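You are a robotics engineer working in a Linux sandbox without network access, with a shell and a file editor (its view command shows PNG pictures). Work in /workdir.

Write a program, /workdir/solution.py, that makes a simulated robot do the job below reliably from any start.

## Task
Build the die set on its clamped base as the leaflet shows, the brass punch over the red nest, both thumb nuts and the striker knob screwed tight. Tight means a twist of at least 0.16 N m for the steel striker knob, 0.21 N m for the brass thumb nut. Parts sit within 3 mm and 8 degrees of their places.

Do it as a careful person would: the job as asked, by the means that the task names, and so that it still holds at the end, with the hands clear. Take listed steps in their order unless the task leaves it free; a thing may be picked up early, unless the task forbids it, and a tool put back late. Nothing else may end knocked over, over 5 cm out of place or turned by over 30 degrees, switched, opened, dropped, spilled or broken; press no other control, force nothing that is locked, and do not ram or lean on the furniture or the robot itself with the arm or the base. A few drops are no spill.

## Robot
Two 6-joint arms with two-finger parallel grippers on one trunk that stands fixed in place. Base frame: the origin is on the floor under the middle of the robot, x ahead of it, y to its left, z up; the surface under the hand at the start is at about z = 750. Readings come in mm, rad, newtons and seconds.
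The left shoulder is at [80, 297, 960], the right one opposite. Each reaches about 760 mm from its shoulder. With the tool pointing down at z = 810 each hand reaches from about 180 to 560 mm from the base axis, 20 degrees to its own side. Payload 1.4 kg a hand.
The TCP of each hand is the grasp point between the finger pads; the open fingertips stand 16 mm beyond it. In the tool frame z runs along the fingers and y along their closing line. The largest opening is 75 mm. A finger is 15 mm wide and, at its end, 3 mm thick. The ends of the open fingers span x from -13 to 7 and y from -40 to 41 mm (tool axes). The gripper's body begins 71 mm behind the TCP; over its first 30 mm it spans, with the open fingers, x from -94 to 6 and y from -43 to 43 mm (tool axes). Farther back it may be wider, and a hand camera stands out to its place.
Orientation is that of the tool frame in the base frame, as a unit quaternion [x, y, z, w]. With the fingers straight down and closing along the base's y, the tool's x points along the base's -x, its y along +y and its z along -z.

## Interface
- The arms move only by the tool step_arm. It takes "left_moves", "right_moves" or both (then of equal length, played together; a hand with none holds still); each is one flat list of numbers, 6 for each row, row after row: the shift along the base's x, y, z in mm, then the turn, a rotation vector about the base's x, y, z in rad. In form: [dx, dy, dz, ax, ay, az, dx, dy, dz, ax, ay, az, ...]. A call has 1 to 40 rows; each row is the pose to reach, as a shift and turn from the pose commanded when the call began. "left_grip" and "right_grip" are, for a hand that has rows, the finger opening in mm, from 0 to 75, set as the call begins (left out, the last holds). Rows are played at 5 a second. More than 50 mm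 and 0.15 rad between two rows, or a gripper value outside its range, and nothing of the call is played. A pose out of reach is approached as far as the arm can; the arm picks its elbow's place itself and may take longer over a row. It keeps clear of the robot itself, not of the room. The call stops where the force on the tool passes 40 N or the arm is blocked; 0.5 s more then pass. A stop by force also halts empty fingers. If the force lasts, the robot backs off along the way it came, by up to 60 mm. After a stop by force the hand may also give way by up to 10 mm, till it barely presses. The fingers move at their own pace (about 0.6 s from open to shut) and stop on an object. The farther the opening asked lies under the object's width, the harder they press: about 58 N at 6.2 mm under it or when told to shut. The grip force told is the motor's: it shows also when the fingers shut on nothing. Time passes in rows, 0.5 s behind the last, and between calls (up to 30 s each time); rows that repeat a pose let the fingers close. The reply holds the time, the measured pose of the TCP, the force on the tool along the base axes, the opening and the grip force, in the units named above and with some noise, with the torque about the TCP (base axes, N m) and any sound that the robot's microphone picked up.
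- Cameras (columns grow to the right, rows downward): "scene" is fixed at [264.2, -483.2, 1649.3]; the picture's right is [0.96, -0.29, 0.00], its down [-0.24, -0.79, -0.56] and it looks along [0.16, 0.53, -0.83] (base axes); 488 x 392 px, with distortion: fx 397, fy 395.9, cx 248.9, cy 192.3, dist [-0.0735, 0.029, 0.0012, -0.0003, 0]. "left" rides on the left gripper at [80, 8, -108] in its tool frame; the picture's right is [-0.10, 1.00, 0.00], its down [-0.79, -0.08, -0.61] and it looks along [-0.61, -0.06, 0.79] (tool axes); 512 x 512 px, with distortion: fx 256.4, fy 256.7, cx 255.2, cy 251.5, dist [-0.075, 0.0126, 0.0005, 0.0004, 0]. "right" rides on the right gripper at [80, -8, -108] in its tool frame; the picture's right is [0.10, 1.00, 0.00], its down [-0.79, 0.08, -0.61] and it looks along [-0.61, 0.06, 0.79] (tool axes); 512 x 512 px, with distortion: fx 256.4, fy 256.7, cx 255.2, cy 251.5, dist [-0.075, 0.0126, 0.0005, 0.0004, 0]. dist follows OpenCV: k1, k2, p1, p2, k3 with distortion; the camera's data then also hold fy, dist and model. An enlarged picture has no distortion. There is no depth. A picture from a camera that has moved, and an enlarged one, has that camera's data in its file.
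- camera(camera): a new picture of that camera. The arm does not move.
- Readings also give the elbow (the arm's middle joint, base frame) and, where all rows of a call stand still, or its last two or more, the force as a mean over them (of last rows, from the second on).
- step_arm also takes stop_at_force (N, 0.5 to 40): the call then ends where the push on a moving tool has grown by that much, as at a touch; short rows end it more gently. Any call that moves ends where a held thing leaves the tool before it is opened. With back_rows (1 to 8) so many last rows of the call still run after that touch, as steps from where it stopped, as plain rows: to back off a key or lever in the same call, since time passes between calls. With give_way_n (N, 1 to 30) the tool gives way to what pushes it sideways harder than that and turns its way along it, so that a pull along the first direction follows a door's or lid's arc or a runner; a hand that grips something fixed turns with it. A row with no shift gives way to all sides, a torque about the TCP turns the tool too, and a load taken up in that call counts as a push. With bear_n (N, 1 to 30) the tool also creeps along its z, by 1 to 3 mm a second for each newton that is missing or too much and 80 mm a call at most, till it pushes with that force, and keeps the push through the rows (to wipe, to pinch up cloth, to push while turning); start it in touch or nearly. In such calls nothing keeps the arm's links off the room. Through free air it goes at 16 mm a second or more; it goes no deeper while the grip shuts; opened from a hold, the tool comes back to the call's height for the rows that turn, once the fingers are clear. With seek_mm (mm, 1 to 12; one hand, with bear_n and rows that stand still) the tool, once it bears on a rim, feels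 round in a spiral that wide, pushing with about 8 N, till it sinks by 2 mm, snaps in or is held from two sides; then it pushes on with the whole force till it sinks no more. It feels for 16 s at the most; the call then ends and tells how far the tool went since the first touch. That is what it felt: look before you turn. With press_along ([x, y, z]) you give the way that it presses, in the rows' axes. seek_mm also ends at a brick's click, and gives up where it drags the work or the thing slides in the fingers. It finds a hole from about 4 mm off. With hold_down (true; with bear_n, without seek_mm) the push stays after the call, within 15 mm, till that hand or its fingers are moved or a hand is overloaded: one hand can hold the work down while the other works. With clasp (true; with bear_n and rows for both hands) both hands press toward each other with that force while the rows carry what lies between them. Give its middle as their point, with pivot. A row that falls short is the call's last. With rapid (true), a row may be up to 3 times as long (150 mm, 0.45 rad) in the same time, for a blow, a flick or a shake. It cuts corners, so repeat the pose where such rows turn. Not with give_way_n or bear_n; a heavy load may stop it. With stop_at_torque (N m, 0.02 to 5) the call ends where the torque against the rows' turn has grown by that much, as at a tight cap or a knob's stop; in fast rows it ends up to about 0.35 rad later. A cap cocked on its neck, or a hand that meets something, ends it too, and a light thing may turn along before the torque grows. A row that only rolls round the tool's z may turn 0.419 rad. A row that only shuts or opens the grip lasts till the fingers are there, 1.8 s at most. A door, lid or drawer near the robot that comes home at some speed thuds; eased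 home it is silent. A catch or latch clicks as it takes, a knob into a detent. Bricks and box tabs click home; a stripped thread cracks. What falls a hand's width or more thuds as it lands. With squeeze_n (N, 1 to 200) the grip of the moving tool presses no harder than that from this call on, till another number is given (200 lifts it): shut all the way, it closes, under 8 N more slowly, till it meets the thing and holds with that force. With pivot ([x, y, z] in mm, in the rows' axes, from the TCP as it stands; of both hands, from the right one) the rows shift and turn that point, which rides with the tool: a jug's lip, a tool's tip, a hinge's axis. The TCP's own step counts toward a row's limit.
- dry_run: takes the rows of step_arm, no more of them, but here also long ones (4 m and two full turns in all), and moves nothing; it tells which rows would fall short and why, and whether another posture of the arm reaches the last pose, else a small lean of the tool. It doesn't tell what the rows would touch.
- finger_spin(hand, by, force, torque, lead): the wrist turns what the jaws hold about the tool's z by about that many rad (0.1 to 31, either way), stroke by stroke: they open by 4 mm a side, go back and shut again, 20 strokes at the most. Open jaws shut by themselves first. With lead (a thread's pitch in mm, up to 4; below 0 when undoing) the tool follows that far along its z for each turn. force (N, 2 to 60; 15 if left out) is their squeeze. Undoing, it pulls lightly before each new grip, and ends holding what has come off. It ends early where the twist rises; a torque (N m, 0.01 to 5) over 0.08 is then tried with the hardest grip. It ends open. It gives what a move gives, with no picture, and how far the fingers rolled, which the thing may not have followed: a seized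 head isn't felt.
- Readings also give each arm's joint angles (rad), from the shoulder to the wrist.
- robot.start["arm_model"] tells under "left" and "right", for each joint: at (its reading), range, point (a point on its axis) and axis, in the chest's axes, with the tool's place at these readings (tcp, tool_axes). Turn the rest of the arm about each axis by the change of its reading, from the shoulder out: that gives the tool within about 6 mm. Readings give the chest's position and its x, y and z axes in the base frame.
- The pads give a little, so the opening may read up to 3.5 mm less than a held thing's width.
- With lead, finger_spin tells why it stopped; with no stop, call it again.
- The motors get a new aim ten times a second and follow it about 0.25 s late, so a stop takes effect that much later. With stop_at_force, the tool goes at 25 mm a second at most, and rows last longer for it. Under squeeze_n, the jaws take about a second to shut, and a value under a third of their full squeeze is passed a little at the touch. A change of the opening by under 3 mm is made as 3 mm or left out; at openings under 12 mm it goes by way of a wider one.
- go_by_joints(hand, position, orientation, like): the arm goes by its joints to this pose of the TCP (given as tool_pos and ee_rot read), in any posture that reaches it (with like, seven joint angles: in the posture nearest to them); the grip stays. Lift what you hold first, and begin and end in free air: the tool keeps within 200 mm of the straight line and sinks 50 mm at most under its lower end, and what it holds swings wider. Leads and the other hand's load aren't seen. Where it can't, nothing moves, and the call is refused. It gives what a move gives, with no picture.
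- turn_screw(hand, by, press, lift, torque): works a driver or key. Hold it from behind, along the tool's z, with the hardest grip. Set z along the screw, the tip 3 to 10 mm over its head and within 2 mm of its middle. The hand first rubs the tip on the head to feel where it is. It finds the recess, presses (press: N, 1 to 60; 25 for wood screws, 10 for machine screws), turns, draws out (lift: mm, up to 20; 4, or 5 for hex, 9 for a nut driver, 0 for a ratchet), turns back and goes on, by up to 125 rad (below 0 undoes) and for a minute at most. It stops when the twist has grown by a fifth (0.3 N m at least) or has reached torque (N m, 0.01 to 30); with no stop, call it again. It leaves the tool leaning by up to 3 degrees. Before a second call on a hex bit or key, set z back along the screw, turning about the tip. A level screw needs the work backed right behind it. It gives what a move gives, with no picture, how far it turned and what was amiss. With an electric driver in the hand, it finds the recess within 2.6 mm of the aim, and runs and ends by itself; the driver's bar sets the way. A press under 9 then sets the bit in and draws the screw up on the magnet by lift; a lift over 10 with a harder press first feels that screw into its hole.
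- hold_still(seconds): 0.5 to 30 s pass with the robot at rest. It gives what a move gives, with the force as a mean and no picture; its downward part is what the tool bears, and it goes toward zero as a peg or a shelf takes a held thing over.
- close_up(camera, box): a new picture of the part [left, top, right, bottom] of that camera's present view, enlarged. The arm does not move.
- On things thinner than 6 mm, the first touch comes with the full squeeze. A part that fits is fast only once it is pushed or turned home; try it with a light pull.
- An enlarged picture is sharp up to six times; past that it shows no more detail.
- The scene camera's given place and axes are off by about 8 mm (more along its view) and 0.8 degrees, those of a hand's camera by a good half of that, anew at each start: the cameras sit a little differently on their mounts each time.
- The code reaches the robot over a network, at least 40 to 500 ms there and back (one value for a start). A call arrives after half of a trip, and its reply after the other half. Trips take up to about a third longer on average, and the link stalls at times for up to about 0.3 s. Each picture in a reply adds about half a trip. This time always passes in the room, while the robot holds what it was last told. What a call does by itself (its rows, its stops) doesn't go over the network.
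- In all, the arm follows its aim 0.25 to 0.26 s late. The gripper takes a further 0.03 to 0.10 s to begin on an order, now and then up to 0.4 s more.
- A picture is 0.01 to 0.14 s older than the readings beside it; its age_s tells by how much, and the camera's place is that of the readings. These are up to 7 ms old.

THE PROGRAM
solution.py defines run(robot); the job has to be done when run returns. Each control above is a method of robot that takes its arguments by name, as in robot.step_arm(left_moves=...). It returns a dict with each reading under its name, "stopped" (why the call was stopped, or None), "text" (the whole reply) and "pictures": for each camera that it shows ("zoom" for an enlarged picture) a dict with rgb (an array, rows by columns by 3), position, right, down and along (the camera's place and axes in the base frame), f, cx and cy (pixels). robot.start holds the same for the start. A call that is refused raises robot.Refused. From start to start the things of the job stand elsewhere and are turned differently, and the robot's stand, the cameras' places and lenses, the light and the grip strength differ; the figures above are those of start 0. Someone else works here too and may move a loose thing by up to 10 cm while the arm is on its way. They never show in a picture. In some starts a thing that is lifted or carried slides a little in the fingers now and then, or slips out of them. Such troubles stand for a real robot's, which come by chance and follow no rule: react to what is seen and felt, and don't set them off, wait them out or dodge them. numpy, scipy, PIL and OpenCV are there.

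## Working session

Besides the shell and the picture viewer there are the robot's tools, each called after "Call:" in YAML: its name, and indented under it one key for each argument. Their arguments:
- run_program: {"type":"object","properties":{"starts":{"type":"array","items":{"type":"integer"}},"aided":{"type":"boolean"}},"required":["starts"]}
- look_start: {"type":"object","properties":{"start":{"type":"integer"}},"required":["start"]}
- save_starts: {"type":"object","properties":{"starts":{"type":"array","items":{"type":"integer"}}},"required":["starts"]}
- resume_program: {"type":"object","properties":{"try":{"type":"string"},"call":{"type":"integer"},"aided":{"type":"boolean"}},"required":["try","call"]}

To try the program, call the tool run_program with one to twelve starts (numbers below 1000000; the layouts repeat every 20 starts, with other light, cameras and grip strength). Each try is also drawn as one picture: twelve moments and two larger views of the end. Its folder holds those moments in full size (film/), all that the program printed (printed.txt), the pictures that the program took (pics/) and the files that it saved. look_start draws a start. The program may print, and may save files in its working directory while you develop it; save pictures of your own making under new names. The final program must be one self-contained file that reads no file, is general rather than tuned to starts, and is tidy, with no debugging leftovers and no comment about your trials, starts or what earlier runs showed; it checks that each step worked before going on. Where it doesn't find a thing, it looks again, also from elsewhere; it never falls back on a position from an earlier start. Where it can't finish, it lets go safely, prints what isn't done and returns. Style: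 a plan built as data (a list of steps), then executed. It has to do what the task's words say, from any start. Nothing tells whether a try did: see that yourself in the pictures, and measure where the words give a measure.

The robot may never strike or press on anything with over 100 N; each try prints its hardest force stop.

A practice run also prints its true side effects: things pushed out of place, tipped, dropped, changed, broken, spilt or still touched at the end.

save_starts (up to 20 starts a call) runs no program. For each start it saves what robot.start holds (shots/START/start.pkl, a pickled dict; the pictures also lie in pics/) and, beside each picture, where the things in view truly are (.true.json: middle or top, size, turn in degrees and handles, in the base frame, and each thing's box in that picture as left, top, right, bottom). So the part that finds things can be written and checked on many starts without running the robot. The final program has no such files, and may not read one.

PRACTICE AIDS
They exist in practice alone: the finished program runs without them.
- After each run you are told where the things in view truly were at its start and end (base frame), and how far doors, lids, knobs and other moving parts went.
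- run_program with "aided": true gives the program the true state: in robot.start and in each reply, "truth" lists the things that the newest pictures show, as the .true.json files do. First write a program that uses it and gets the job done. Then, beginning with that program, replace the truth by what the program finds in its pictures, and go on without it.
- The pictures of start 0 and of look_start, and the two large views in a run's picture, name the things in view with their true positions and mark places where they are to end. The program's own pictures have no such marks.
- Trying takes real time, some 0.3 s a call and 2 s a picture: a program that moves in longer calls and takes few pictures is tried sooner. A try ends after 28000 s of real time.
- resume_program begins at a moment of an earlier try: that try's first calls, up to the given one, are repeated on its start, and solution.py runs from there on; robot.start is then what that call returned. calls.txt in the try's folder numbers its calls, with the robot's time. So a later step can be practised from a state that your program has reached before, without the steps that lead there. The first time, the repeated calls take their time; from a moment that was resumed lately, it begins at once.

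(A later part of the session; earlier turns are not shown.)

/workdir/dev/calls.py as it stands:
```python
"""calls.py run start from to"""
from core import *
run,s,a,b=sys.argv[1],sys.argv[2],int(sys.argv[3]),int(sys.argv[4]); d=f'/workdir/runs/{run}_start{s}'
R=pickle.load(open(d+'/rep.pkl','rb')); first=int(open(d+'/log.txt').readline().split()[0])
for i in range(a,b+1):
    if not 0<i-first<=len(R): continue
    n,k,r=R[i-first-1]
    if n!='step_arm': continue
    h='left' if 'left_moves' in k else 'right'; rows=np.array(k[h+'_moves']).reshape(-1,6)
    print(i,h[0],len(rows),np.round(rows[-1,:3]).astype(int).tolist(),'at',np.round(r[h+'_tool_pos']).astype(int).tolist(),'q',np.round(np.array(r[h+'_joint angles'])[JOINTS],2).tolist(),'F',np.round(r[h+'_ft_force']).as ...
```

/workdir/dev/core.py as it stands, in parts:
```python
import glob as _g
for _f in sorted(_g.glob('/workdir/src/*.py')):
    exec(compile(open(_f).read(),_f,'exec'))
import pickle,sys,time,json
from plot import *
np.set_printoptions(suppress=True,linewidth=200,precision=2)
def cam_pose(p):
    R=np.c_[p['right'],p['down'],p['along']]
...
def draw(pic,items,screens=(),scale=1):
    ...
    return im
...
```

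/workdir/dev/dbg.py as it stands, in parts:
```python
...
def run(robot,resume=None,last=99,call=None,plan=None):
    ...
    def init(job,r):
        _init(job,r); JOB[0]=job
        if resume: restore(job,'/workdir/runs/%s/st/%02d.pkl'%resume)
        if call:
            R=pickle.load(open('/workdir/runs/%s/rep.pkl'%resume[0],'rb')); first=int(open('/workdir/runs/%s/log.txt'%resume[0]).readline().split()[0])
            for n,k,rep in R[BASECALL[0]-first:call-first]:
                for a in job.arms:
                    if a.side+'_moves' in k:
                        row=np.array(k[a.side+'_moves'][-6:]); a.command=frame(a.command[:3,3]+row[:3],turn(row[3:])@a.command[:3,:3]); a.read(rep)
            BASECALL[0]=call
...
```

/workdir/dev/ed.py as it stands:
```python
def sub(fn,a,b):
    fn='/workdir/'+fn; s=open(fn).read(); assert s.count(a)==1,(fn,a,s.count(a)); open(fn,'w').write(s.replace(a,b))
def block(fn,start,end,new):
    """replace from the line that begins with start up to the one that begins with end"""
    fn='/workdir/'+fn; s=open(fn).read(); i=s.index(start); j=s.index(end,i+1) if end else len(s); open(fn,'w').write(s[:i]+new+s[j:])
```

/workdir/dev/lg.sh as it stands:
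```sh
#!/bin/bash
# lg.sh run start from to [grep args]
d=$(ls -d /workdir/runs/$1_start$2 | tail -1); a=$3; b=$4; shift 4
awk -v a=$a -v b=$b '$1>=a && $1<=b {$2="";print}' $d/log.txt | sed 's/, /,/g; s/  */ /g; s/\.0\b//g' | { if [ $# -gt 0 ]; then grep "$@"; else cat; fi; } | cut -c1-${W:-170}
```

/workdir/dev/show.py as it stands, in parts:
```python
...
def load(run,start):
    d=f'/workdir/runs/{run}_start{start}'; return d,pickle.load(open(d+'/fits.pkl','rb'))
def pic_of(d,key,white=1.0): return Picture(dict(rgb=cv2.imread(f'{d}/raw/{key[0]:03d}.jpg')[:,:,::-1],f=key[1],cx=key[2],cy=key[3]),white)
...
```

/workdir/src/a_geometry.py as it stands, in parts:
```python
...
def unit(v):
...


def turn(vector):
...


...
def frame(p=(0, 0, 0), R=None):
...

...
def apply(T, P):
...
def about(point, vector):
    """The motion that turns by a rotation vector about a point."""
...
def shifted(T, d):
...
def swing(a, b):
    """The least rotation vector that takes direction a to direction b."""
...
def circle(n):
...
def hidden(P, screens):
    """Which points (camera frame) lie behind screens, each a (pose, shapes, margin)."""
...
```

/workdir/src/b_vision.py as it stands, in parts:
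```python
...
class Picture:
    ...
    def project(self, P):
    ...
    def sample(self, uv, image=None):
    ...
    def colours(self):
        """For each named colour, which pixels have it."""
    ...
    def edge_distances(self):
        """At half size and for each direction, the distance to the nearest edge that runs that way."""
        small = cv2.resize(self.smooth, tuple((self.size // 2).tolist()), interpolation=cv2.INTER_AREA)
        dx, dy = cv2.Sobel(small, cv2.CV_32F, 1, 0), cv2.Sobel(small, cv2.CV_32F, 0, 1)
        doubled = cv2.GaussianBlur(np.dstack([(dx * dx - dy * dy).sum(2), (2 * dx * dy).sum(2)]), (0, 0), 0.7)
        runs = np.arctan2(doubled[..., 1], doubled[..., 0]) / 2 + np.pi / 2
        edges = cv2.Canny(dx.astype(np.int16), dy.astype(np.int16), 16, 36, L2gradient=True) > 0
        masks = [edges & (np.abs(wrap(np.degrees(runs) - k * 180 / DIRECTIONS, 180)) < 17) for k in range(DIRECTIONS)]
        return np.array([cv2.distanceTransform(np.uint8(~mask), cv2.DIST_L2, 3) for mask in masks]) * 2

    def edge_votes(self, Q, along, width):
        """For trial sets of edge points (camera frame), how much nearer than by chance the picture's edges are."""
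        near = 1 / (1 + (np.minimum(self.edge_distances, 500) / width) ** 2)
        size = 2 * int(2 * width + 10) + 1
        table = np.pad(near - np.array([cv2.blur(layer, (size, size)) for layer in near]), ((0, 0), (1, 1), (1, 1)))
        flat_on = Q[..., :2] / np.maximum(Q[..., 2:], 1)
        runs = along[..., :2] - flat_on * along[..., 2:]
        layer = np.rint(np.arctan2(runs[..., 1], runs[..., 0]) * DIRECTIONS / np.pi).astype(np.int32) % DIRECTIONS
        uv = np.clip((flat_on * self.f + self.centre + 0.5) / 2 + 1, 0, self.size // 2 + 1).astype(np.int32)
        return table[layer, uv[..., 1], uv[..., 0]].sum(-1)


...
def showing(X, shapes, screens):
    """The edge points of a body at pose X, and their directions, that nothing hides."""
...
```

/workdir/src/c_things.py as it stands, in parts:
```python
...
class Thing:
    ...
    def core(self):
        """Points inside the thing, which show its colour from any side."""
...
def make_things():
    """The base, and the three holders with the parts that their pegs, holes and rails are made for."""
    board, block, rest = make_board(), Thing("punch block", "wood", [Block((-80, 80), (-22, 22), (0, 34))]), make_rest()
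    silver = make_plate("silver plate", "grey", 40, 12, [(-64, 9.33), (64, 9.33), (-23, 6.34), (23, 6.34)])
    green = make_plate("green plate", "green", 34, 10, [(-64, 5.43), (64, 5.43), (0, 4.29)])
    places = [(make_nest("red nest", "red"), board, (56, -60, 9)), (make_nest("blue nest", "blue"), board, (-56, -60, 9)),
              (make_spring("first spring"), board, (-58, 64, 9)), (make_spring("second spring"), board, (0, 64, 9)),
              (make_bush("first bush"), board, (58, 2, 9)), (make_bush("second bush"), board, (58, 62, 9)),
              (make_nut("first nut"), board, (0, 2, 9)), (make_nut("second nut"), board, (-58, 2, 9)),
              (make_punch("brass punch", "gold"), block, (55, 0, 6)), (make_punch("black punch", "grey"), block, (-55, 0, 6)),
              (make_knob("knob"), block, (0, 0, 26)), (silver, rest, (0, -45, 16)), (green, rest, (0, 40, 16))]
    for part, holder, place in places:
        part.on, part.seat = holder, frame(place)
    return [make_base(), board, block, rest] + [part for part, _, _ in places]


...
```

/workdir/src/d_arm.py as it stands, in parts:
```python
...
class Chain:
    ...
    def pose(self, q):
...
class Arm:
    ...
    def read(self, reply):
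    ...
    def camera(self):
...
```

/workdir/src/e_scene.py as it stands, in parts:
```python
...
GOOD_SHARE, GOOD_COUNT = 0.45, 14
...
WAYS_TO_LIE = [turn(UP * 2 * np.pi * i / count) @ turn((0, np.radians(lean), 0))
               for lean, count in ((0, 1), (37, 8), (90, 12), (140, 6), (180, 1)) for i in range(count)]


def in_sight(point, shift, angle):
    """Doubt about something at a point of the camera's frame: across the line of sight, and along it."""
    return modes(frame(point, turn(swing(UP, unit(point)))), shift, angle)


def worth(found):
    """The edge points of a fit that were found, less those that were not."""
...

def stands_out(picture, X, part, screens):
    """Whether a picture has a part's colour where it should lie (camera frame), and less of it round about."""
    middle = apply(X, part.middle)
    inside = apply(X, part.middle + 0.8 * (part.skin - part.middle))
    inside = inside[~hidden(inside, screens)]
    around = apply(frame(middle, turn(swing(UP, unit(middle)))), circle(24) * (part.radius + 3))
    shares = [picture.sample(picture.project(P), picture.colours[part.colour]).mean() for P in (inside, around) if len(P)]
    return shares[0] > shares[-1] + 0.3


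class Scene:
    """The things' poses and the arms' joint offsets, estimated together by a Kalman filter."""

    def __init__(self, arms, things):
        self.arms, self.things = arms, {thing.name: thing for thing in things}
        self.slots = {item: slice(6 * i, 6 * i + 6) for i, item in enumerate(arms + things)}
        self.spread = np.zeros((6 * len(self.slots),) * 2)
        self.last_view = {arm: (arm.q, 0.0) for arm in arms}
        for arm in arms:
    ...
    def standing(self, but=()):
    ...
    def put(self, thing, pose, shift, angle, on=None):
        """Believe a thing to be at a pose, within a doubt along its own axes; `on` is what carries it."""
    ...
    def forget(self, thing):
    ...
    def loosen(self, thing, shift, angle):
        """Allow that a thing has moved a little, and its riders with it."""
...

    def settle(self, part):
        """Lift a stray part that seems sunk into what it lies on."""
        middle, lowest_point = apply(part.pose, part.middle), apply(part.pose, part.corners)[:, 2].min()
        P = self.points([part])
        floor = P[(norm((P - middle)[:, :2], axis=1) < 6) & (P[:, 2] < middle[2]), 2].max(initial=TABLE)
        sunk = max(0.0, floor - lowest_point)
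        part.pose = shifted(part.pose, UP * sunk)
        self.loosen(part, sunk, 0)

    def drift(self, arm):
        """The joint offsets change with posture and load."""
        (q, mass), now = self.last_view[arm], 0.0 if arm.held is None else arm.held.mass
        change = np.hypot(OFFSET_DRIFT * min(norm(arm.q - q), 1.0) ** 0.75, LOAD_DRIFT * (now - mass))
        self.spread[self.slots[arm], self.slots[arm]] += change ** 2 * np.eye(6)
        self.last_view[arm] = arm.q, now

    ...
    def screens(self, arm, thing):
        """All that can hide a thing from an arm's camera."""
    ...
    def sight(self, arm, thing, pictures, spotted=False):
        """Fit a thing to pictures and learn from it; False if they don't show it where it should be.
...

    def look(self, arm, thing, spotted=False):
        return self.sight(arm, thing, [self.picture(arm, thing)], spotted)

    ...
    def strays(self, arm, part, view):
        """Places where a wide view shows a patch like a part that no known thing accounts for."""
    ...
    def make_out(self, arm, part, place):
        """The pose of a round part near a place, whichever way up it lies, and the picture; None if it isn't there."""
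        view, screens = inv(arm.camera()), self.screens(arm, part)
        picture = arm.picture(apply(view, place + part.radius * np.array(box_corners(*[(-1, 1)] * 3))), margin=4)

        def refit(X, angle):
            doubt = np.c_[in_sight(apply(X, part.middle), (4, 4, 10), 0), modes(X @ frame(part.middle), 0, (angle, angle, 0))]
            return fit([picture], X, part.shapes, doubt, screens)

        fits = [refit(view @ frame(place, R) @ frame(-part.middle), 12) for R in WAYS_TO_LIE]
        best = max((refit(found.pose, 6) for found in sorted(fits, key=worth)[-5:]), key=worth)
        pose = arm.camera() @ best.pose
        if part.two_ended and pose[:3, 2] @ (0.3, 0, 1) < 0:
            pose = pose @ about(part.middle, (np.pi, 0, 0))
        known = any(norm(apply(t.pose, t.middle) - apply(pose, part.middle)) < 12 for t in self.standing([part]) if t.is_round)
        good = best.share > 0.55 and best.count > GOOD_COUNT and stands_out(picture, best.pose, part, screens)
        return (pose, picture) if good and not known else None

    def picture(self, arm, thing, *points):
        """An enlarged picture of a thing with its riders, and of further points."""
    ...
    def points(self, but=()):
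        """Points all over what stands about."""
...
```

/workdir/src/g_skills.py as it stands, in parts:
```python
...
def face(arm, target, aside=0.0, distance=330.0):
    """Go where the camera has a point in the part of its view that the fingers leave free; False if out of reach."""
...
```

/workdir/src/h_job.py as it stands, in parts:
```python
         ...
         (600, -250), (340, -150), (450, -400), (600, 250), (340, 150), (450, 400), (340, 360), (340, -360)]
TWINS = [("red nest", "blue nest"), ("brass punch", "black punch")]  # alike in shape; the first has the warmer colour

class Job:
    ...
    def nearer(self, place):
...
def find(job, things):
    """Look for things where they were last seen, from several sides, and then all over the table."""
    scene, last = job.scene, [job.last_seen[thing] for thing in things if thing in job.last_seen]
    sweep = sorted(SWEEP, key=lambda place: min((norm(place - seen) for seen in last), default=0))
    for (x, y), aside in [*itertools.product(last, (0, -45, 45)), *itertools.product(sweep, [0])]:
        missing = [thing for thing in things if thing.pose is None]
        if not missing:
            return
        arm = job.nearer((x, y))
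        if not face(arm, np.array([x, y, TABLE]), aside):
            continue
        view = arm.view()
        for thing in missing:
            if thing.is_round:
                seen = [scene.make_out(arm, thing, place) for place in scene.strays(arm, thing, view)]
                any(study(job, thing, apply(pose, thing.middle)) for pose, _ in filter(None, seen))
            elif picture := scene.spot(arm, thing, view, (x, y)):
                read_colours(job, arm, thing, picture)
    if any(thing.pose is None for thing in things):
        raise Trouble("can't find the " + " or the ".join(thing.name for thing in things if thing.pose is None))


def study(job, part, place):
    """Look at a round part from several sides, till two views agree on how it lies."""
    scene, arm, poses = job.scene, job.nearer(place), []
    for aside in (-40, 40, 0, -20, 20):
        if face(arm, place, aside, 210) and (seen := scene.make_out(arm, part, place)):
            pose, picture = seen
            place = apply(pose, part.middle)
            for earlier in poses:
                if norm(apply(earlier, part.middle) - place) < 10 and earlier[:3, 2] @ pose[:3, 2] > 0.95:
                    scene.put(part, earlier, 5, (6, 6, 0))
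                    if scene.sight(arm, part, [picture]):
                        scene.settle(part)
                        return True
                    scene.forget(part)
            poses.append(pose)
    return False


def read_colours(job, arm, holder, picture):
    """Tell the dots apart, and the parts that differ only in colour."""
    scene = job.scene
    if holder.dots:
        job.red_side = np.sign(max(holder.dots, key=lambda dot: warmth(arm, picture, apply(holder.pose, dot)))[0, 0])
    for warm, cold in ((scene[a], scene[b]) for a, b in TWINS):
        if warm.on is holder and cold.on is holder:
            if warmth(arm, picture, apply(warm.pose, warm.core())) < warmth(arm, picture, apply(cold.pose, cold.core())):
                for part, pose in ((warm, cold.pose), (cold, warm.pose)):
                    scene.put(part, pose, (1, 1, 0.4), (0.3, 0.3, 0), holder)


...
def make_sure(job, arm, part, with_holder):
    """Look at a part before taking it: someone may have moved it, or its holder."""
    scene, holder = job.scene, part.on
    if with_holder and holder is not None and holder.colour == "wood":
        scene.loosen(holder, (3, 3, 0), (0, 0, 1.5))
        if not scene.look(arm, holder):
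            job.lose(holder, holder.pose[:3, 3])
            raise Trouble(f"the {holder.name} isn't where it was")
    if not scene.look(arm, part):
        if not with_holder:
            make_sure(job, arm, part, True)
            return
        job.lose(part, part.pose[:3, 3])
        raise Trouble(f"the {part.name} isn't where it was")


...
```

```bash
cd /workdir && W=175 dev/lg.sh 027 21 362 400 | head -24; W=175 dev/lg.sh 027 21 400 474 -E "PRINT|grip" | head; echo; W=175 dev/lg.sh 027 31 428 445 | head -12;  W=175 dev/lg.sh 027 31 585 700 | head -40
```

```text
362 TRUTH brass punch [549,-30,769] -60 0
364 strays#114 brass punch [[556,-25,777]] r 113 [([549,-30,769],-60,0)]
365 out#115 r brass punch True at [556,-25,777] -> [544,-29,771] axis [-0,-0.06,1] 0.74/27 axis [-0.82,-0.53,0.2] 0.50/0 r 114
367 out#116 r brass punch True at [544,-29,771] -> [545,-32,777] axis [0.75,0.1,0.65] 0.68/9 axis [0.11,-0.21,0.97] 0.63/5 r 115
371 out#117 r brass punch True at [545,-32,777] -> [548,-29,768] axis [0.01,0,1] 0.78/71 r 116
373 out#118 r brass punch True at [548,-29,768] -> [547,-28,767] axis [0.01,0,1] 0.75/45 r 117
373 fit#119 r brass punch share 0.75 n 68 moved [1.5,1.3,-0.8] [0.1,-0,0] r [117]
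373 grip brass punch right head 0 tilt 24 bank 0 in part 25
376 fit#120 r brass punch share 0 n 0 moved [0,0,0] [0,0,0] r [118]
376 PRINT brass punch over the red nest: the brass punch isn't where it was
379 strays#121 brass punch [[557,-29,782]] r 119 [([549,-30,769],-60,0)]
380 out#122 r brass punch True at [557,-29,782] -> [549,-30,767] axis [0.04,0,1] 0.64/16 axis [0.42,0.67,-0.62] 0.60/15 r 120
382 out#123 r brass punch False at [549,-30,767] -> [546,-30,763] axis [0.77,0.01,0.63] 0.95/18 axis [0.08,0.05,1] 0.81/17 r 121
386 out#124 r brass punch True at [549,-30,767] -> [548,-29,768] axis [0.01,0,1] 0.75/64 r 122
388 out#125 r brass punch True at [548,-29,768] -> [548,-28,768] axis [0,-0,1] 0.68/35 axis [-0.06,0.99,0.12] 0.62/9 r 123
388 fit#126 r brass punch share 0.66 n 66 moved [-1.6,0.7,0.3] [0.3,-0.1,0] r [123]
388 grip brass punch right head -4 tilt 24 bank 0 in part 25
391 fit#127 r brass punch share 0 n 0 moved [0,0,0] [0,0,0] r [124]
391 PRINT brass punch over the red nest: the brass punch isn't where it was
394 strays#128 brass punch [[557,-28,780]] r 125 [([549,-30,769],-60,0)]
395 out#129 r brass punch False at [557,-28,780] -> [561,-23,777] axis [-0.85,-0.48,0.21] 0.52/1 axis [-0.32,-0.34,0.88] 0.46/-3 r 126
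397 strays#130 brass punch [] r 127 [([549,-30,769],-60,0)]
399 strays#131 brass punch [[551,-20,760]] r 128 [([549,-30,769],-60,0)]
400 out#132 r brass punch True at [551,-20,760] -> [547,-30,765] axis [0,0.01,1] 0.75/63 r 129
408 grip brass punch right head -4 tilt 24 bank 0 in part 24
411 PRINT brass punch over the red nest: the brass punch isn't where it was
423 grip brass punch right head 0 tilt 24 bank 0 in part 24
427 PRINT brass punch over the red nest: the brass punch isn't where it was
439 grip brass punch right head 0 tilt 24 bank 0 in part 24
442 PRINT brass punch over the red nest: the brass punch isn't where it was
454 grip brass punch right head 1 tilt 29 bank 2 in part 24
457 PRINT brass punch over the red nest: the brass punch isn't where it was
469 grip brass punch right head 0 tilt 28 bank 2 in part 25
472 PRINT brass punch over the red nest: the brass punch isn't where it was

428 TRUTH black punch [656,25,803] -124 0
430 strays#135 black punch [] r 134 [([656,25,803],-124,0)]
434 strays#136 black punch [] r 135 [([656,25,803],-124,0)]
438 strays#137 black punch [] r 136 [([656,25,803],-124,0)]
440 strays#138 black punch [] r 137 [([656,25,803],-124,0)]
443 strays#139 black punch [] r 138 [([656,25,803],-124,0)]
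585 out#215 l black punch True at [464,544,762] -> [461,541,769] axis [0.32,0.36,-0.88] 0.59/10 axis [-0.33,-0.45,0.83] 0.49/0 r 214
586 out#216 l black punch False at [519,431,762] -> [513,430,777] axis [0.57,0,-0.82] 0.65/14 axis [-0.56,0.02,0.83] 0.53/4 r 215
587 out#217 l black punch False at [580,688,759] -> [589,680,755] axis [0.44,-0.69,-0.57] 0.35/-25 axis [0.61,0.19,-0.77] 0.36/-26 r 216
588 out#218 l black punch False at [626,439,760] -> [632,440,754] axis [0.6,0.28,-0.75] 0.46/-4 axis [-0.94,-0.26,0.2] 0.45/-11 r 217
589 out#219 l black punch False at [627,506,760] -> [611,499,767] axis [0.36,0.14,-0.92] 0.47/-5 axis [-0.09,-0.04,0.99] 0.42/-20 r 218
590 out#220 l black punch False at [697,530,759] -> [696,530,770] axis [-0.64,-0.01,-0.77] 0.47/-5 axis [0.4,-0.84,-0.36] 0.42/-14 r 219
592 out#221 l black punch False at [459,486,771] -> [459,491,772] axis [0.33,-0.05,-0.94] 0.54/4 axis [0.12,-0.03,0.99] 0.51/2 r 220
594 out#222 l black punch True at [459,486,771] -> [462,485,770] axis [0.19,0.28,-0.94] 0.61/12 axis [-0,-0.08,1] 0.55/11 r 221
596 out#223 l black punch True at [462,485,770] -> [473,489,743] axis [0.28,0.24,-0.93] 0.63/15 axis [-0.06,-0.03,1] 0.57/13 r 222
598 out#224 l black punch True at [473,489,743] -> [482,492,723] axis [-0.38,-0.08,0.92] 0.61/17 axis [0.37,0.13,-0.92] 0.62/13 r 223
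600 out#225 l black punch True at [482,492,723] -> [477,499,724] axis [-0.3,-0.22,0.93] 0.61/17 axis [0.36,0.15,-0.92] 0.68/17 r 224
600 fit#226 l black punch share 0.61 n 47 moved [-9,-7.2,2.1] [-5.8,6.8,0.2] r [224]
600 grip black punch left head 34 tilt 46 bank 0 in part 25
603 fit#227 l black punch share 0.27 n 34 moved [-26.1,14.6,-22.1] [-0.2,0.1,-0] r [225]
603 PRINT black punch over the blue nest: the black punch isn't where it was
606 strays#228 black punch [[464,431,763],[465,487,763],[466,542,763],[523,541,762],[629,492,760],[630,559,760]] r 226 [([656,25,803],-124,0)]
607 out#229 l black punch False at [464,431,763] -> [473,429,742] axis [0.35,0.02,-0.94] 0.54/4 axis [0.12,-0.03,0.99] 0.51/2 r 227
608 out#230 l black punch False at [465,487,763] -> [473,490,720] axis [0.11,0.03,0.99] 0.50/0 axis [0.33,0.08,-0.94] 0.48/-1 r 228
609 out#231 l black punch True at [466,542,763] -> [462,538,772] axis [0.24,0.32,-0.92] 0.57/7 axis [-0.02,-0.07,1] 0.50/0 r 229
610 out#232 l black punch False at [523,541,762] -> [511,537,783] axis [-0.47,-0.43,0.77] 0.61/18 axis [0.5,0.12,-0.86] 0.58/8 r 230
611 out#233 l black punch False at [629,492,760] -> [616,489,764] axis [0.23,0.07,-0.97] 0.52/3 axis [0.6,0.24,-0.76] 0.47/-2 r 231
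612 out#234 l black punch False at [630,559,760] -> [642,564,746] axis [0.67,0.09,-0.73] 0.45/-5 axis [0.28,0.09,-0.96] 0.44/-10 r 232
614 out#235 l black punch False at [462,538,772] -> [461,545,775] axis [0.32,-0.07,-0.95] 0.53/3 axis [-0.04,-0.02,1] 0.51/2 r 233
616 out#236 l black punch True at [462,538,772] -> [470,550,730] axis [-0.01,-0.09,1] 0.57/16 axis [0.16,0.29,-0.94] 0.62/14 r 234
618 out#237 l black punch True at [470,550,730] -> [476,550,733] axis [0.42,0.07,-0.9] 0.70/20 axis [-0.37,-0.11,0.92] 0.62/18 r 235
620 out#238 l black punch True at [476,550,733] -> [482,546,722] axis [-0.37,-0.11,0.92] 0.62/18 axis [0.38,-0.09,-0.92] 0.64/15 r 236
622 out#239 l black punch True at [482,546,722] -> [473,551,735] axis [0.34,0.22,-0.91] 0.68/18 axis [-0.28,-0.26,0.92] 0.61/17 r 237
622 fit#240 l black punch share 0.38 n 35 moved [4.8,2.5,1.5] [-3,0.6,-0.1] r [237]
624 strays#241 black punch [[466,544,763],[465,488,762],[465,432,762],[530,436,761]] r 238 [([656,25,803],-124,0)]
625 out#242 l black punch True at [466,544,763] -> [460,545,775] axis [0.36,0,-0.93] 0.57/8 axis [0.1,-0.02,0.99] 0.50/-1 r 239
626 out#243 l black punch False at [465,488,762] -> [475,483,728] axis [-0.06,0.01,1] 0.52/4 axis [0.36,-0.17,-0.92] 0.53/3 r 240
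627 out#244 l black punch False at [465,432,762] -> [475,423,727] axis [-0.05,0.04,1] 0.52/5 axis [0.31,-0.36,-0.88] 0.52/1 r 241
628 out#245 l black punch False at [530,436,761] -> [515,442,778] axis [-0.67,0.3,0.68] 0.58/13 axis [0.56,-0.23,-0.8] 0.57/7 r 242
630 out#246 l black punch True at [460,545,775] -> [460,546,774] axis [0.34,-0.01,-0.94] 0.56/7 axis [-0.04,-0.02,1] 0.50/0 r 243
632 out#247 l black punch True at [460,546,774] -> [465,540,769] axis [0.16,0.27,-0.95] 0.62/13 axis [-0.09,-0.33,0.94] 0.51/2 r 244
634 out#248 l black punch True at [465,540,769] -> [464,541,770] axis [0.25,0.1,-0.96] 0.55/6 axis [0.11,0.04,0.99] 0.51/2 r 245
634 fit#249 l black punch share 0.52 n 30 moved [4.2,-9,-1.7] [-8,-3.2,0.2] r [245]
634 grip black punch left head 24 tilt 26 bank 0 in part 190
637 fit#250 l black punch share 0.19 n 17 moved [-0,1.4,2.4] [0,0.3,-0.2] r [246]
637 PRINT black punch over the blue nest: the black punch isn't where it was
```

```bash
cd /workdir && python3 dev/show.py 027 31 400 r134 r136 r137 r226 && cp tmp/m.png tmp/a.png && python3 dev/show.py 027 21 400 r113 r118 117 r115 && python3 -c "
import cv2,numpy as np
cv2.imwrite('/workdir/tmp/m.png',np.vstack([cv2.imread('/workdir/tmp/a.png'),cv2.imread('/workdir/tmp/m.png')]))"; W=175 dev/lg.sh 027 26 356 372 | head -20; python3 dev/calls.py 027 26 364 372 | cut -c1-150
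```

```text
356 TRUTH brass punch [500,-114,758] -138 83
358 strays#118 brass punch [[491,-122,763]] r 115 [([500,-114,758],-138,83)]
359 out#119 r brass punch True at [491,-122,763] -> [497,-116,745] axis [0.89,-0.41,0.2] 0.72/46 axis [0.92,-0.22,-0.32] 0.45/-9 r 116
361 out#120 r brass punch True at [497,-116,745] -> [492,-120,757] axis [0.9,-0.4,0.16] 0.83/59 axis [0.67,-0.32,0.67] 0.57/17 r 117
363 out#121 r brass punch True at [492,-120,757] -> [491,-115,752] axis [0.93,-0.36,0.02] 0.79/57 r 118
363 fit#122 r brass punch share 0.73 n 81 moved [0.3,2.8,-2.7] [-1.7,3.9,0] r [118]
363 grip brass punch right head -26 tilt 5 bank -2 in part 79
367 fit#123 r brass punch share 0.76 n 71 moved [1.7,-3.3,0.5] [0.7,-0.4,-0] r [119]
369 fit#124 r brass punch share 0.72 n 62 moved [-0.4,0.3,0.3] [0.1,-0.4,0.1] r [120]
370 TRUTH green backing plate [479,-215,784] -119 15
371 TRUTH green backing plate [478,-214,771] -120 0
371 TRUTH brass punch [504,-114,758] -128 86
364 r 7 [-2, -1, 12] at [505, -105, 934] q [0.41, 0.77, 0.94, 1.17, 1.4, -0.66] F [-10, -4, -2] w 74.8 
365 r 22 [-61, -22, -3] at [443, -125, 930] q [0.35, 0.8, 0.91, 1.47, 1.55, 0.75] F [-9, -3, -3] w 33.6 
366 r 13 [44, 21, -83] at [488, -105, 849] q [0.36, 1.11, 0.66, 1.4, 1.55, 0.77] F [-2, -1, 1] w 33.6 
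368 r 8 [11, 1, -62] at [496, -104, 790] q [0.35, 1.17, 0.78, 1.22, 1.56, 0.77] F [-1, -1, 3] w 33.6 
370 r 6 [0, -1, -20] at [495, -105, 770] q [0.35, 1.19, 0.82, 1.16, 1.56, 0.78] F [0, 0, 4] w 33.3 
371 r 1 [0, 0, 0] at [498, -104, 770] q [0.35, 1.19, 0.82, 1.14, 1.56, 0.78] F [8, 3, 7] w 10.7 
372 r 9 [1, 0, 43] at [499, -105, 806] q [0.35, 1.15, 0.75, 1.25, 1.57, 0.78] F [10, 4, -2] w 10.7 
```

View /workdir/tmp/m.png

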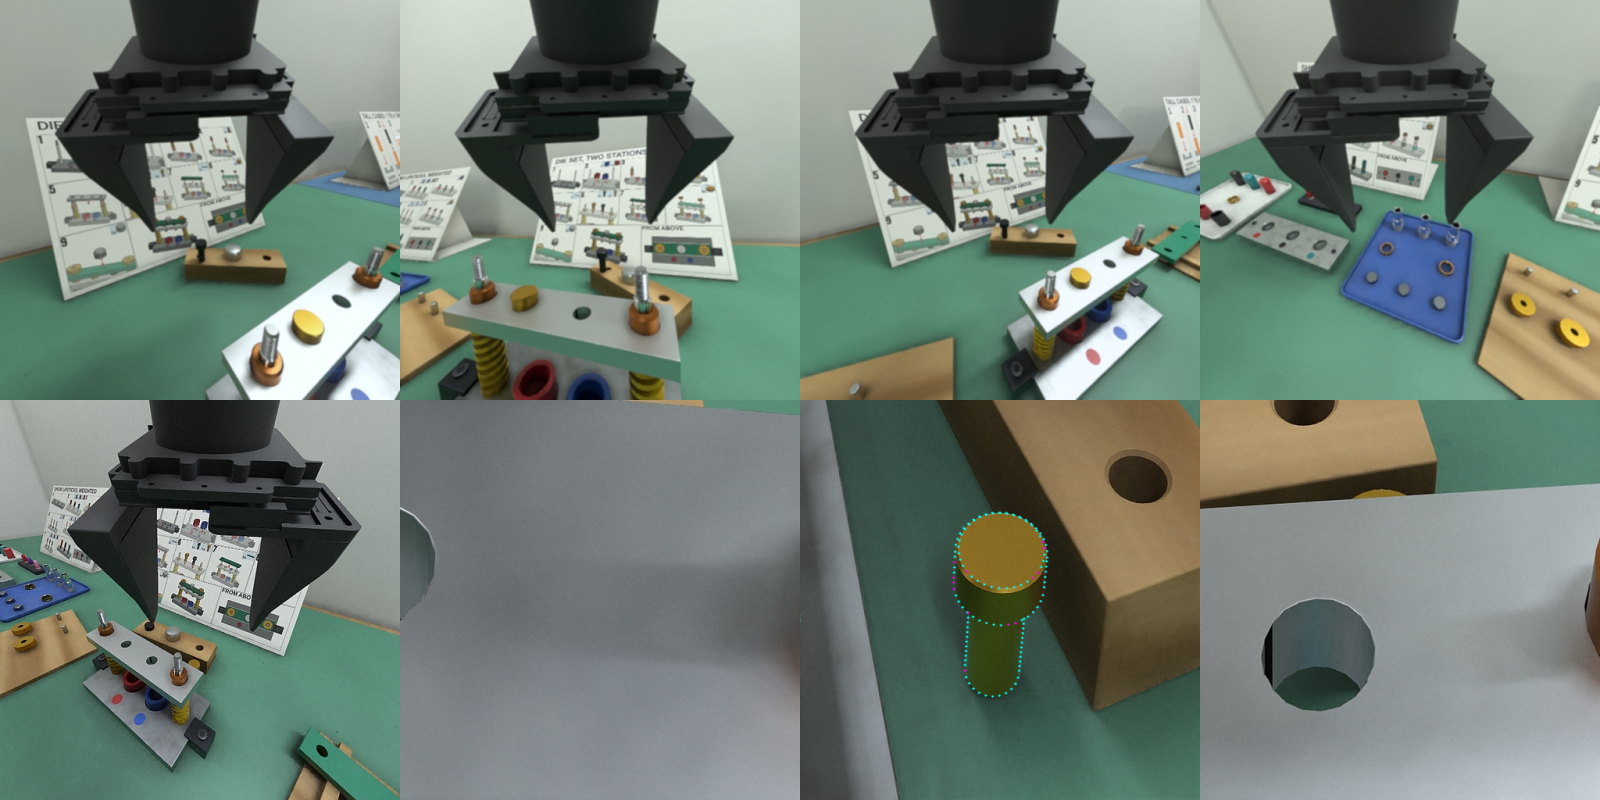

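```bash
cd /workdir/dev && cat > t41.py <<'E'
from show import *
import glob,collections,re
st=collections.defaultdict(list); lum=collections.defaultdict(list)
for d in sorted(glob.glob('/workdir/runs/02[567]_*')):
    FS=pickle.load(open(d+'/fits.pkl','rb')); T={t.name:t for t in make_things()}; ok={int(m[1]):m[2]=='True' for m in re.finditer(r'out#(\d+) .*? (True|False) at',open(d+'/log.txt').read())}
    for k,F in enumerate(FS):
        if F['by']=='make_out':
            part=T[F['name']]; P=F['camera']@F['X']; mid=apply(P,part.middle); true=any(norm(mid-np.array(t[0]))<22 for t in F['truth'])
            if ok[k] or true: st[part.name.replace('first ','').replace('second ',''),true].append((F['share'],worth(Fit(0,0,F['share'],F['count'])),ok[k],apply(P,part.corners)[:,2].min()))
        if F['name'] in('black punch','knob') and F['by']=='sight' and F['share']>.6 and F['poses'][F['name']][1] in('punch block',None):
            part=T[F['name']]; pic=pic_of(d,F['pics'][0]); uv=pic.project(apply(F['X'],part.core())); v=pic.sample(uv,np.float32(pic.rgb)).max(1)
            lum[F['name']].append((np.percentile(v,20),np.median(v),np.percentile(v,80)))
for k in sorted(st):
    v=np.array(st[k]); print(k,len(v),'passed',int(v[:,2].sum()),'share',np.percentile(v[:,0],[5,25,50,95]),'worth',np.percentile(v[:,1],[5,25,50,95,100]).round(),'low',np.percentile(v[:,3],[0,10,50,90]).round())
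for k,v in lum.items(): print(k,np.array(v).round().T)
E
python3 t41.py
```

```text
('black punch', False) 61 passed 61 share [0.56 0.57 0.61 0.69] worth [ 7. 10. 14. 20. 24.] low [695. 703. 745. 751.]
('black punch', True) 10 passed 9 share [0.78 0.79 0.8  0.87] worth [68. 70. 72. 90. 91.] low [782. 782. 784. 785.]
('blue nest', False) 13 passed 13 share [0.58 0.59 0.66 0.72] worth [ 9. 17. 23. 36. 37.] low [743. 744. 924. 933.]
('blue nest', True) 9 passed 9 share [0.83 0.85 0.86 0.88] worth [75. 78. 80. 85. 85.] low [759. 759. 759. 760.]
('brass punch', False) 4 passed 4 share [0.58 0.6  0.61 0.69] worth [14. 17. 19. 30. 32.] low [740. 742. 749. 762.]
('brass punch', True) 56 passed 48 share [0.6  0.71 0.76 0.87] worth [ 7. 23. 53. 84. 89.] low [730. 744. 748. 775.]
('bush', False) 6 passed 6 share [0.76 0.8  0.81 0.89] worth [ 62.  65.  71. 109. 109.] low [750. 750. 751. 752.]
('bush', True) 59 passed 57 share [0.8  0.84 0.86 0.92] worth [ 65. 107. 120. 145. 146.] low [750. 753. 759. 761.]
('knob', False) 7 passed 7 share [0.59 0.59 0.61 0.64] worth [6. 6. 6. 8. 8.] low [747. 747. 747. 748.]
('knob', True) 12 passed 12 share [0.71 0.76 0.8  0.88] worth [45. 53. 66. 85. 86.] low [774. 775. 781. 786.]
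('nut', True) 15 passed 15 share [0.84 0.86 0.89 0.9 ] worth [60. 63. 68. 71. 71.] low [760. 760. 761. 762.]
('red nest', True) 3 passed 3 share [0.83 0.83 0.83 0.85] worth [75. 75. 75. 79. 79.] low [758. 759. 760. 760.]
('spring', False) 2 passed 2 share [0.82 0.83 0.84 0.86] worth [81. 83. 85. 90. 90.] low [762. 762. 762. 762.]
('spring', True) 49 passed 49 share [0.61 0.68 0.8  0.86] worth [25. 45. 74. 90. 92.] low [751. 756. 761. 762.]
black punch [[ 34.  19.  43.  36.  23.  13.  35.  21.  22.  58.  30.  46.  27.  26.  53.  16.  34.  43.  15.  25.  18. 106. 102. 101. 118.]
 [ 43.  39.  43.  44.  40.  31.  35.  38.  41.  60.  58.  48.  59.  59.  54.  37.  36.  46.  31.  48.  23. 108. 103. 102. 122.]
 [ 45.  60.  45.  45.  41.  48.  35.  39.  42.  63.  65.  49.  60.  62.  56.  59.  37.  46.  47.  59.  82. 111. 104. 133. 126.]]
knob [[ 94.  89. 149. 128.  94. 118. 111. 159. 127.  99.  97.  88. 115.  94.  88. 171.  96. 166. 128.  89.  72.  83.]
 [126. 114. 158. 138. 114. 147. 120. 204. 171. 114. 114. 117. 120. 108.  98. 186. 144. 187. 145. 138.  98. 100.]
 [135. 136. 176. 145. 132. 155. 163. 247. 173. 165. 128. 130. 150. 132. 124. 208. 192. 217. 148. 149. 105. 116.]]
```

```bash
cd /workdir/dev && python3 - <<'E'
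from ed import *
sub('src/b_vision.py','''np.array([cv2.distanceTransform(np.uint8(~mask), cv2.DIST_L2, 3) for mask in masks]) * 2''','''2 * np.minimum([cv2.distanceTransform(np.uint8(~mask), cv2.DIST_L2, 3) for mask in masks], 250)''')
sub('src/b_vision.py','(np.minimum(self.edge_distances, 500) / width)','(self.edge_distances / width)')
block('src/e_scene.py','def stands_out(','class Scene','''def stands_out(picture, X, part, screens):
    """Whether a picture has a part's colour where it should lie (camera frame), and less of it round about.
    What lies on blue belongs to the tray of another job."""
    middle = apply(X, part.middle)
    inside = apply(X, part.middle + 0.8 * (part.skin - part.middle))
    inside = inside[~hidden(inside, screens)]
    around = apply(frame(middle, turn(swing(UP, unit(middle)))), circle(24) * (part.radius + 3))

    def share(points, colour):
        return picture.sample(picture.project(points), picture.colours[colour]).mean()

    return len(inside) > 0 and share(inside, part.colour) > share(around, part.colour) + 0.3 and share(around, "blue") < 0.5


''')
block('src/e_scene.py','    def settle(','    def drift(','''    def floor(self, point):
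        """The height of what is under a point."""
        P = self.points()
        return P[(norm((P - point)[:, :2], axis=1) < 6) & (P[:, 2] < point[2]), 2].max(initial=TABLE)

    def settle(self, part):
        """Lift a stray part that seems a little sunk into what it lies on."""
        bottom = apply(part.pose, part.corners)[:, 2].min()
        middle, pose, part.pose = apply(part.pose, part.middle), part.pose, None
        sunk = self.floor(middle) - bottom
        part.pose = shifted(pose, UP * sunk * (0 < sunk < 9))
        self.loosen(part, 3, 0)

''')
sub('src/e_scene.py','''    def floor(self, point):
        """The height of what is under a point."""
        P = self.points()''','''    def floor(self, point, but=()):
        """The height of what is under a point."""
        P = self.points(but)''')
sub('src/e_scene.py','''        bottom = apply(part.pose, part.corners)[:, 2].min()
        middle, pose, part.pose = apply(part.pose, part.middle), part.pose, None
        sunk = self.floor(middle) - bottom
        part.pose = shifted(pose, UP * sunk * (0 < sunk < 9))
''','''        sunk = self.floor(apply(part.pose, part.middle), [part]) - apply(part.pose, part.corners)[:, 2].min()
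        part.pose = shifted(part.pose, UP * sunk * (0 < sunk < 9))
''')
sub('src/e_scene.py','''        """The pose of a round part near a place, whichever way up it lies, and the picture; None if it isn't there."""''','''        """A sighting of a round part near a place, whichever way up it lies; None if it isn't there."""''')
sub('src/e_scene.py','''        return (pose, picture) if good and not known else None
''','''        return Sighting(pose, apply(pose, part.middle), worth(best), picture) if good and not known else None
''')
sub('src/e_scene.py','''def in_sight(point''','''Sighting = namedtuple("Sighting", "pose place worth picture")


def in_sight(point''')
sub('src/e_scene.py','''(180, 1)) for i in range(count)]


Sighting''','''(180, 1)) for i in range(count)]

Sighting''')
sub('src/e_scene.py','''    def look(self, arm, thing, spotted=False):''','''    def is_hidden(self, arm, thing):
        return len(showing(inv(arm.camera()) @ thing.pose, thing.shapes, self.screens(arm, thing))[0]) < 2 * GOOD_COUNT

    def look(self, arm, thing, spotted=False):''')
sub('src/h_job.py','''    if not scene.look(arm, part):
        if not with_holder:''','''    if not scene.is_hidden(arm, part) and not scene.look(arm, part):
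        if not with_holder:''')
sub('src/h_job.py','''                seen = [scene.make_out(arm, thing, place) for place in scene.strays(arm, thing, view)]
                any(study(job, thing, apply(pose, thing.middle)) for pose, _ in filter(None, seen))
''','''                find_stray(job, arm, thing, view)
''')
block('src/h_job.py','def study(','def read_colours','''def find_stray(job, arm, part, view):
    """Try the spot under where a round part was lost, and the patches of its colour round about."""
    scene, lost = job.scene, job.last_seen[part]
    places = [np.r_[lost, scene.floor(np.r_[lost, SAFE]) + part.height / 2], *scene.strays(arm, part, view)]
    seen = filter(None, [scene.make_out(arm, part, place) for place in places if norm(place[:2] - lost) < STRAY_RANGE])
    for sighting in sorted(seen, key=lambda sighting: -sighting.worth)[:2]:
        if study(job, part, sighting.place):
            return


def study(job, part, place):
    """Look at a round part from several sides, till two views agree on how it lies; then at its neighbours."""
    scene, arm, seen = job.scene, job.nearer(place), []
    for aside in (-40, 40, 0, -20, 20, -65, 65):
        if not (face(arm, place, aside, 210) and (new := scene.make_out(arm, part, place))):
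            continue
        for old in seen:
            if norm(old.place - new.place) < 10 and old.pose[:3, 2] @ new.pose[:3, 2] > 0.95 and max(old.worth, new.worth) > 38:
                scene.put(part, old.pose, 5, (6, 6, 0))
                if scene.sight(arm, part, [new.picture]):
                    for thing in scene.standing():
                        if not thing.width and norm(thing.pose[:3, 3] - place) < thing.radius + 60:
                            scene.look(arm, thing)
                    scene.settle(part)
                    return True
                scene.forget(part)
        seen.append(new)
        place = max(seen, key=lambda sighting: sighting.worth).place
    return False


''')
sub('src/h_job.py','''TWINS = [''','''STRAY_RANGE = 300.0  # mm that a fallen part may have rolled
TWINS = [''')
E
cat > t42.py <<'E'
from show import *
# the direct candidate on the wide views that missed the black punch
d,FS=load('027','31')
print([k for k,F in enumerate(FS) if F['by']=='strays'][:8])
E
sed -n '/^def find(/,/^def find_stray/p' ../src/h_job.py; python3 mock.py 3 | cut -c1-200
```

```text
def find(job, things):
    """Look for things where they were last seen, from several sides, and then all over the table."""
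    scene, last = job.scene, [job.last_seen[thing] for thing in things if thing in job.last_seen]
    sweep = sorted(SWEEP, key=lambda place: min((norm(place - seen) for seen in last), default=0))
    for (x, y), aside in [*itertools.product(last, (0, -45, 45)), *itertools.product(sweep, [0])]:
        missing = [thing for thing in things if thing.pose is None]
        if not missing:
            return
        arm = job.nearer((x, y))
        if not face(arm, np.array([x, y, TABLE]), aside):
            continue
        view = arm.view()
        for thing in missing:
            if thing.is_round:
                find_stray(job, arm, thing, view)
            elif picture := scene.spot(arm, thing, view, (x, y)):
                read_colours(job, arm, thing, picture)
    if any(thing.pose is None for thing in things):
        raise Trouble("can't find the " + " or the ".join(thing.name for thing in things if thing.pose is None))


def find_stray(job, arm, part, view):
3 883 384 ['The die set is built.\n'] ('49 39 20 34 19 29 29 44 39 29 19 29 49', {})
```

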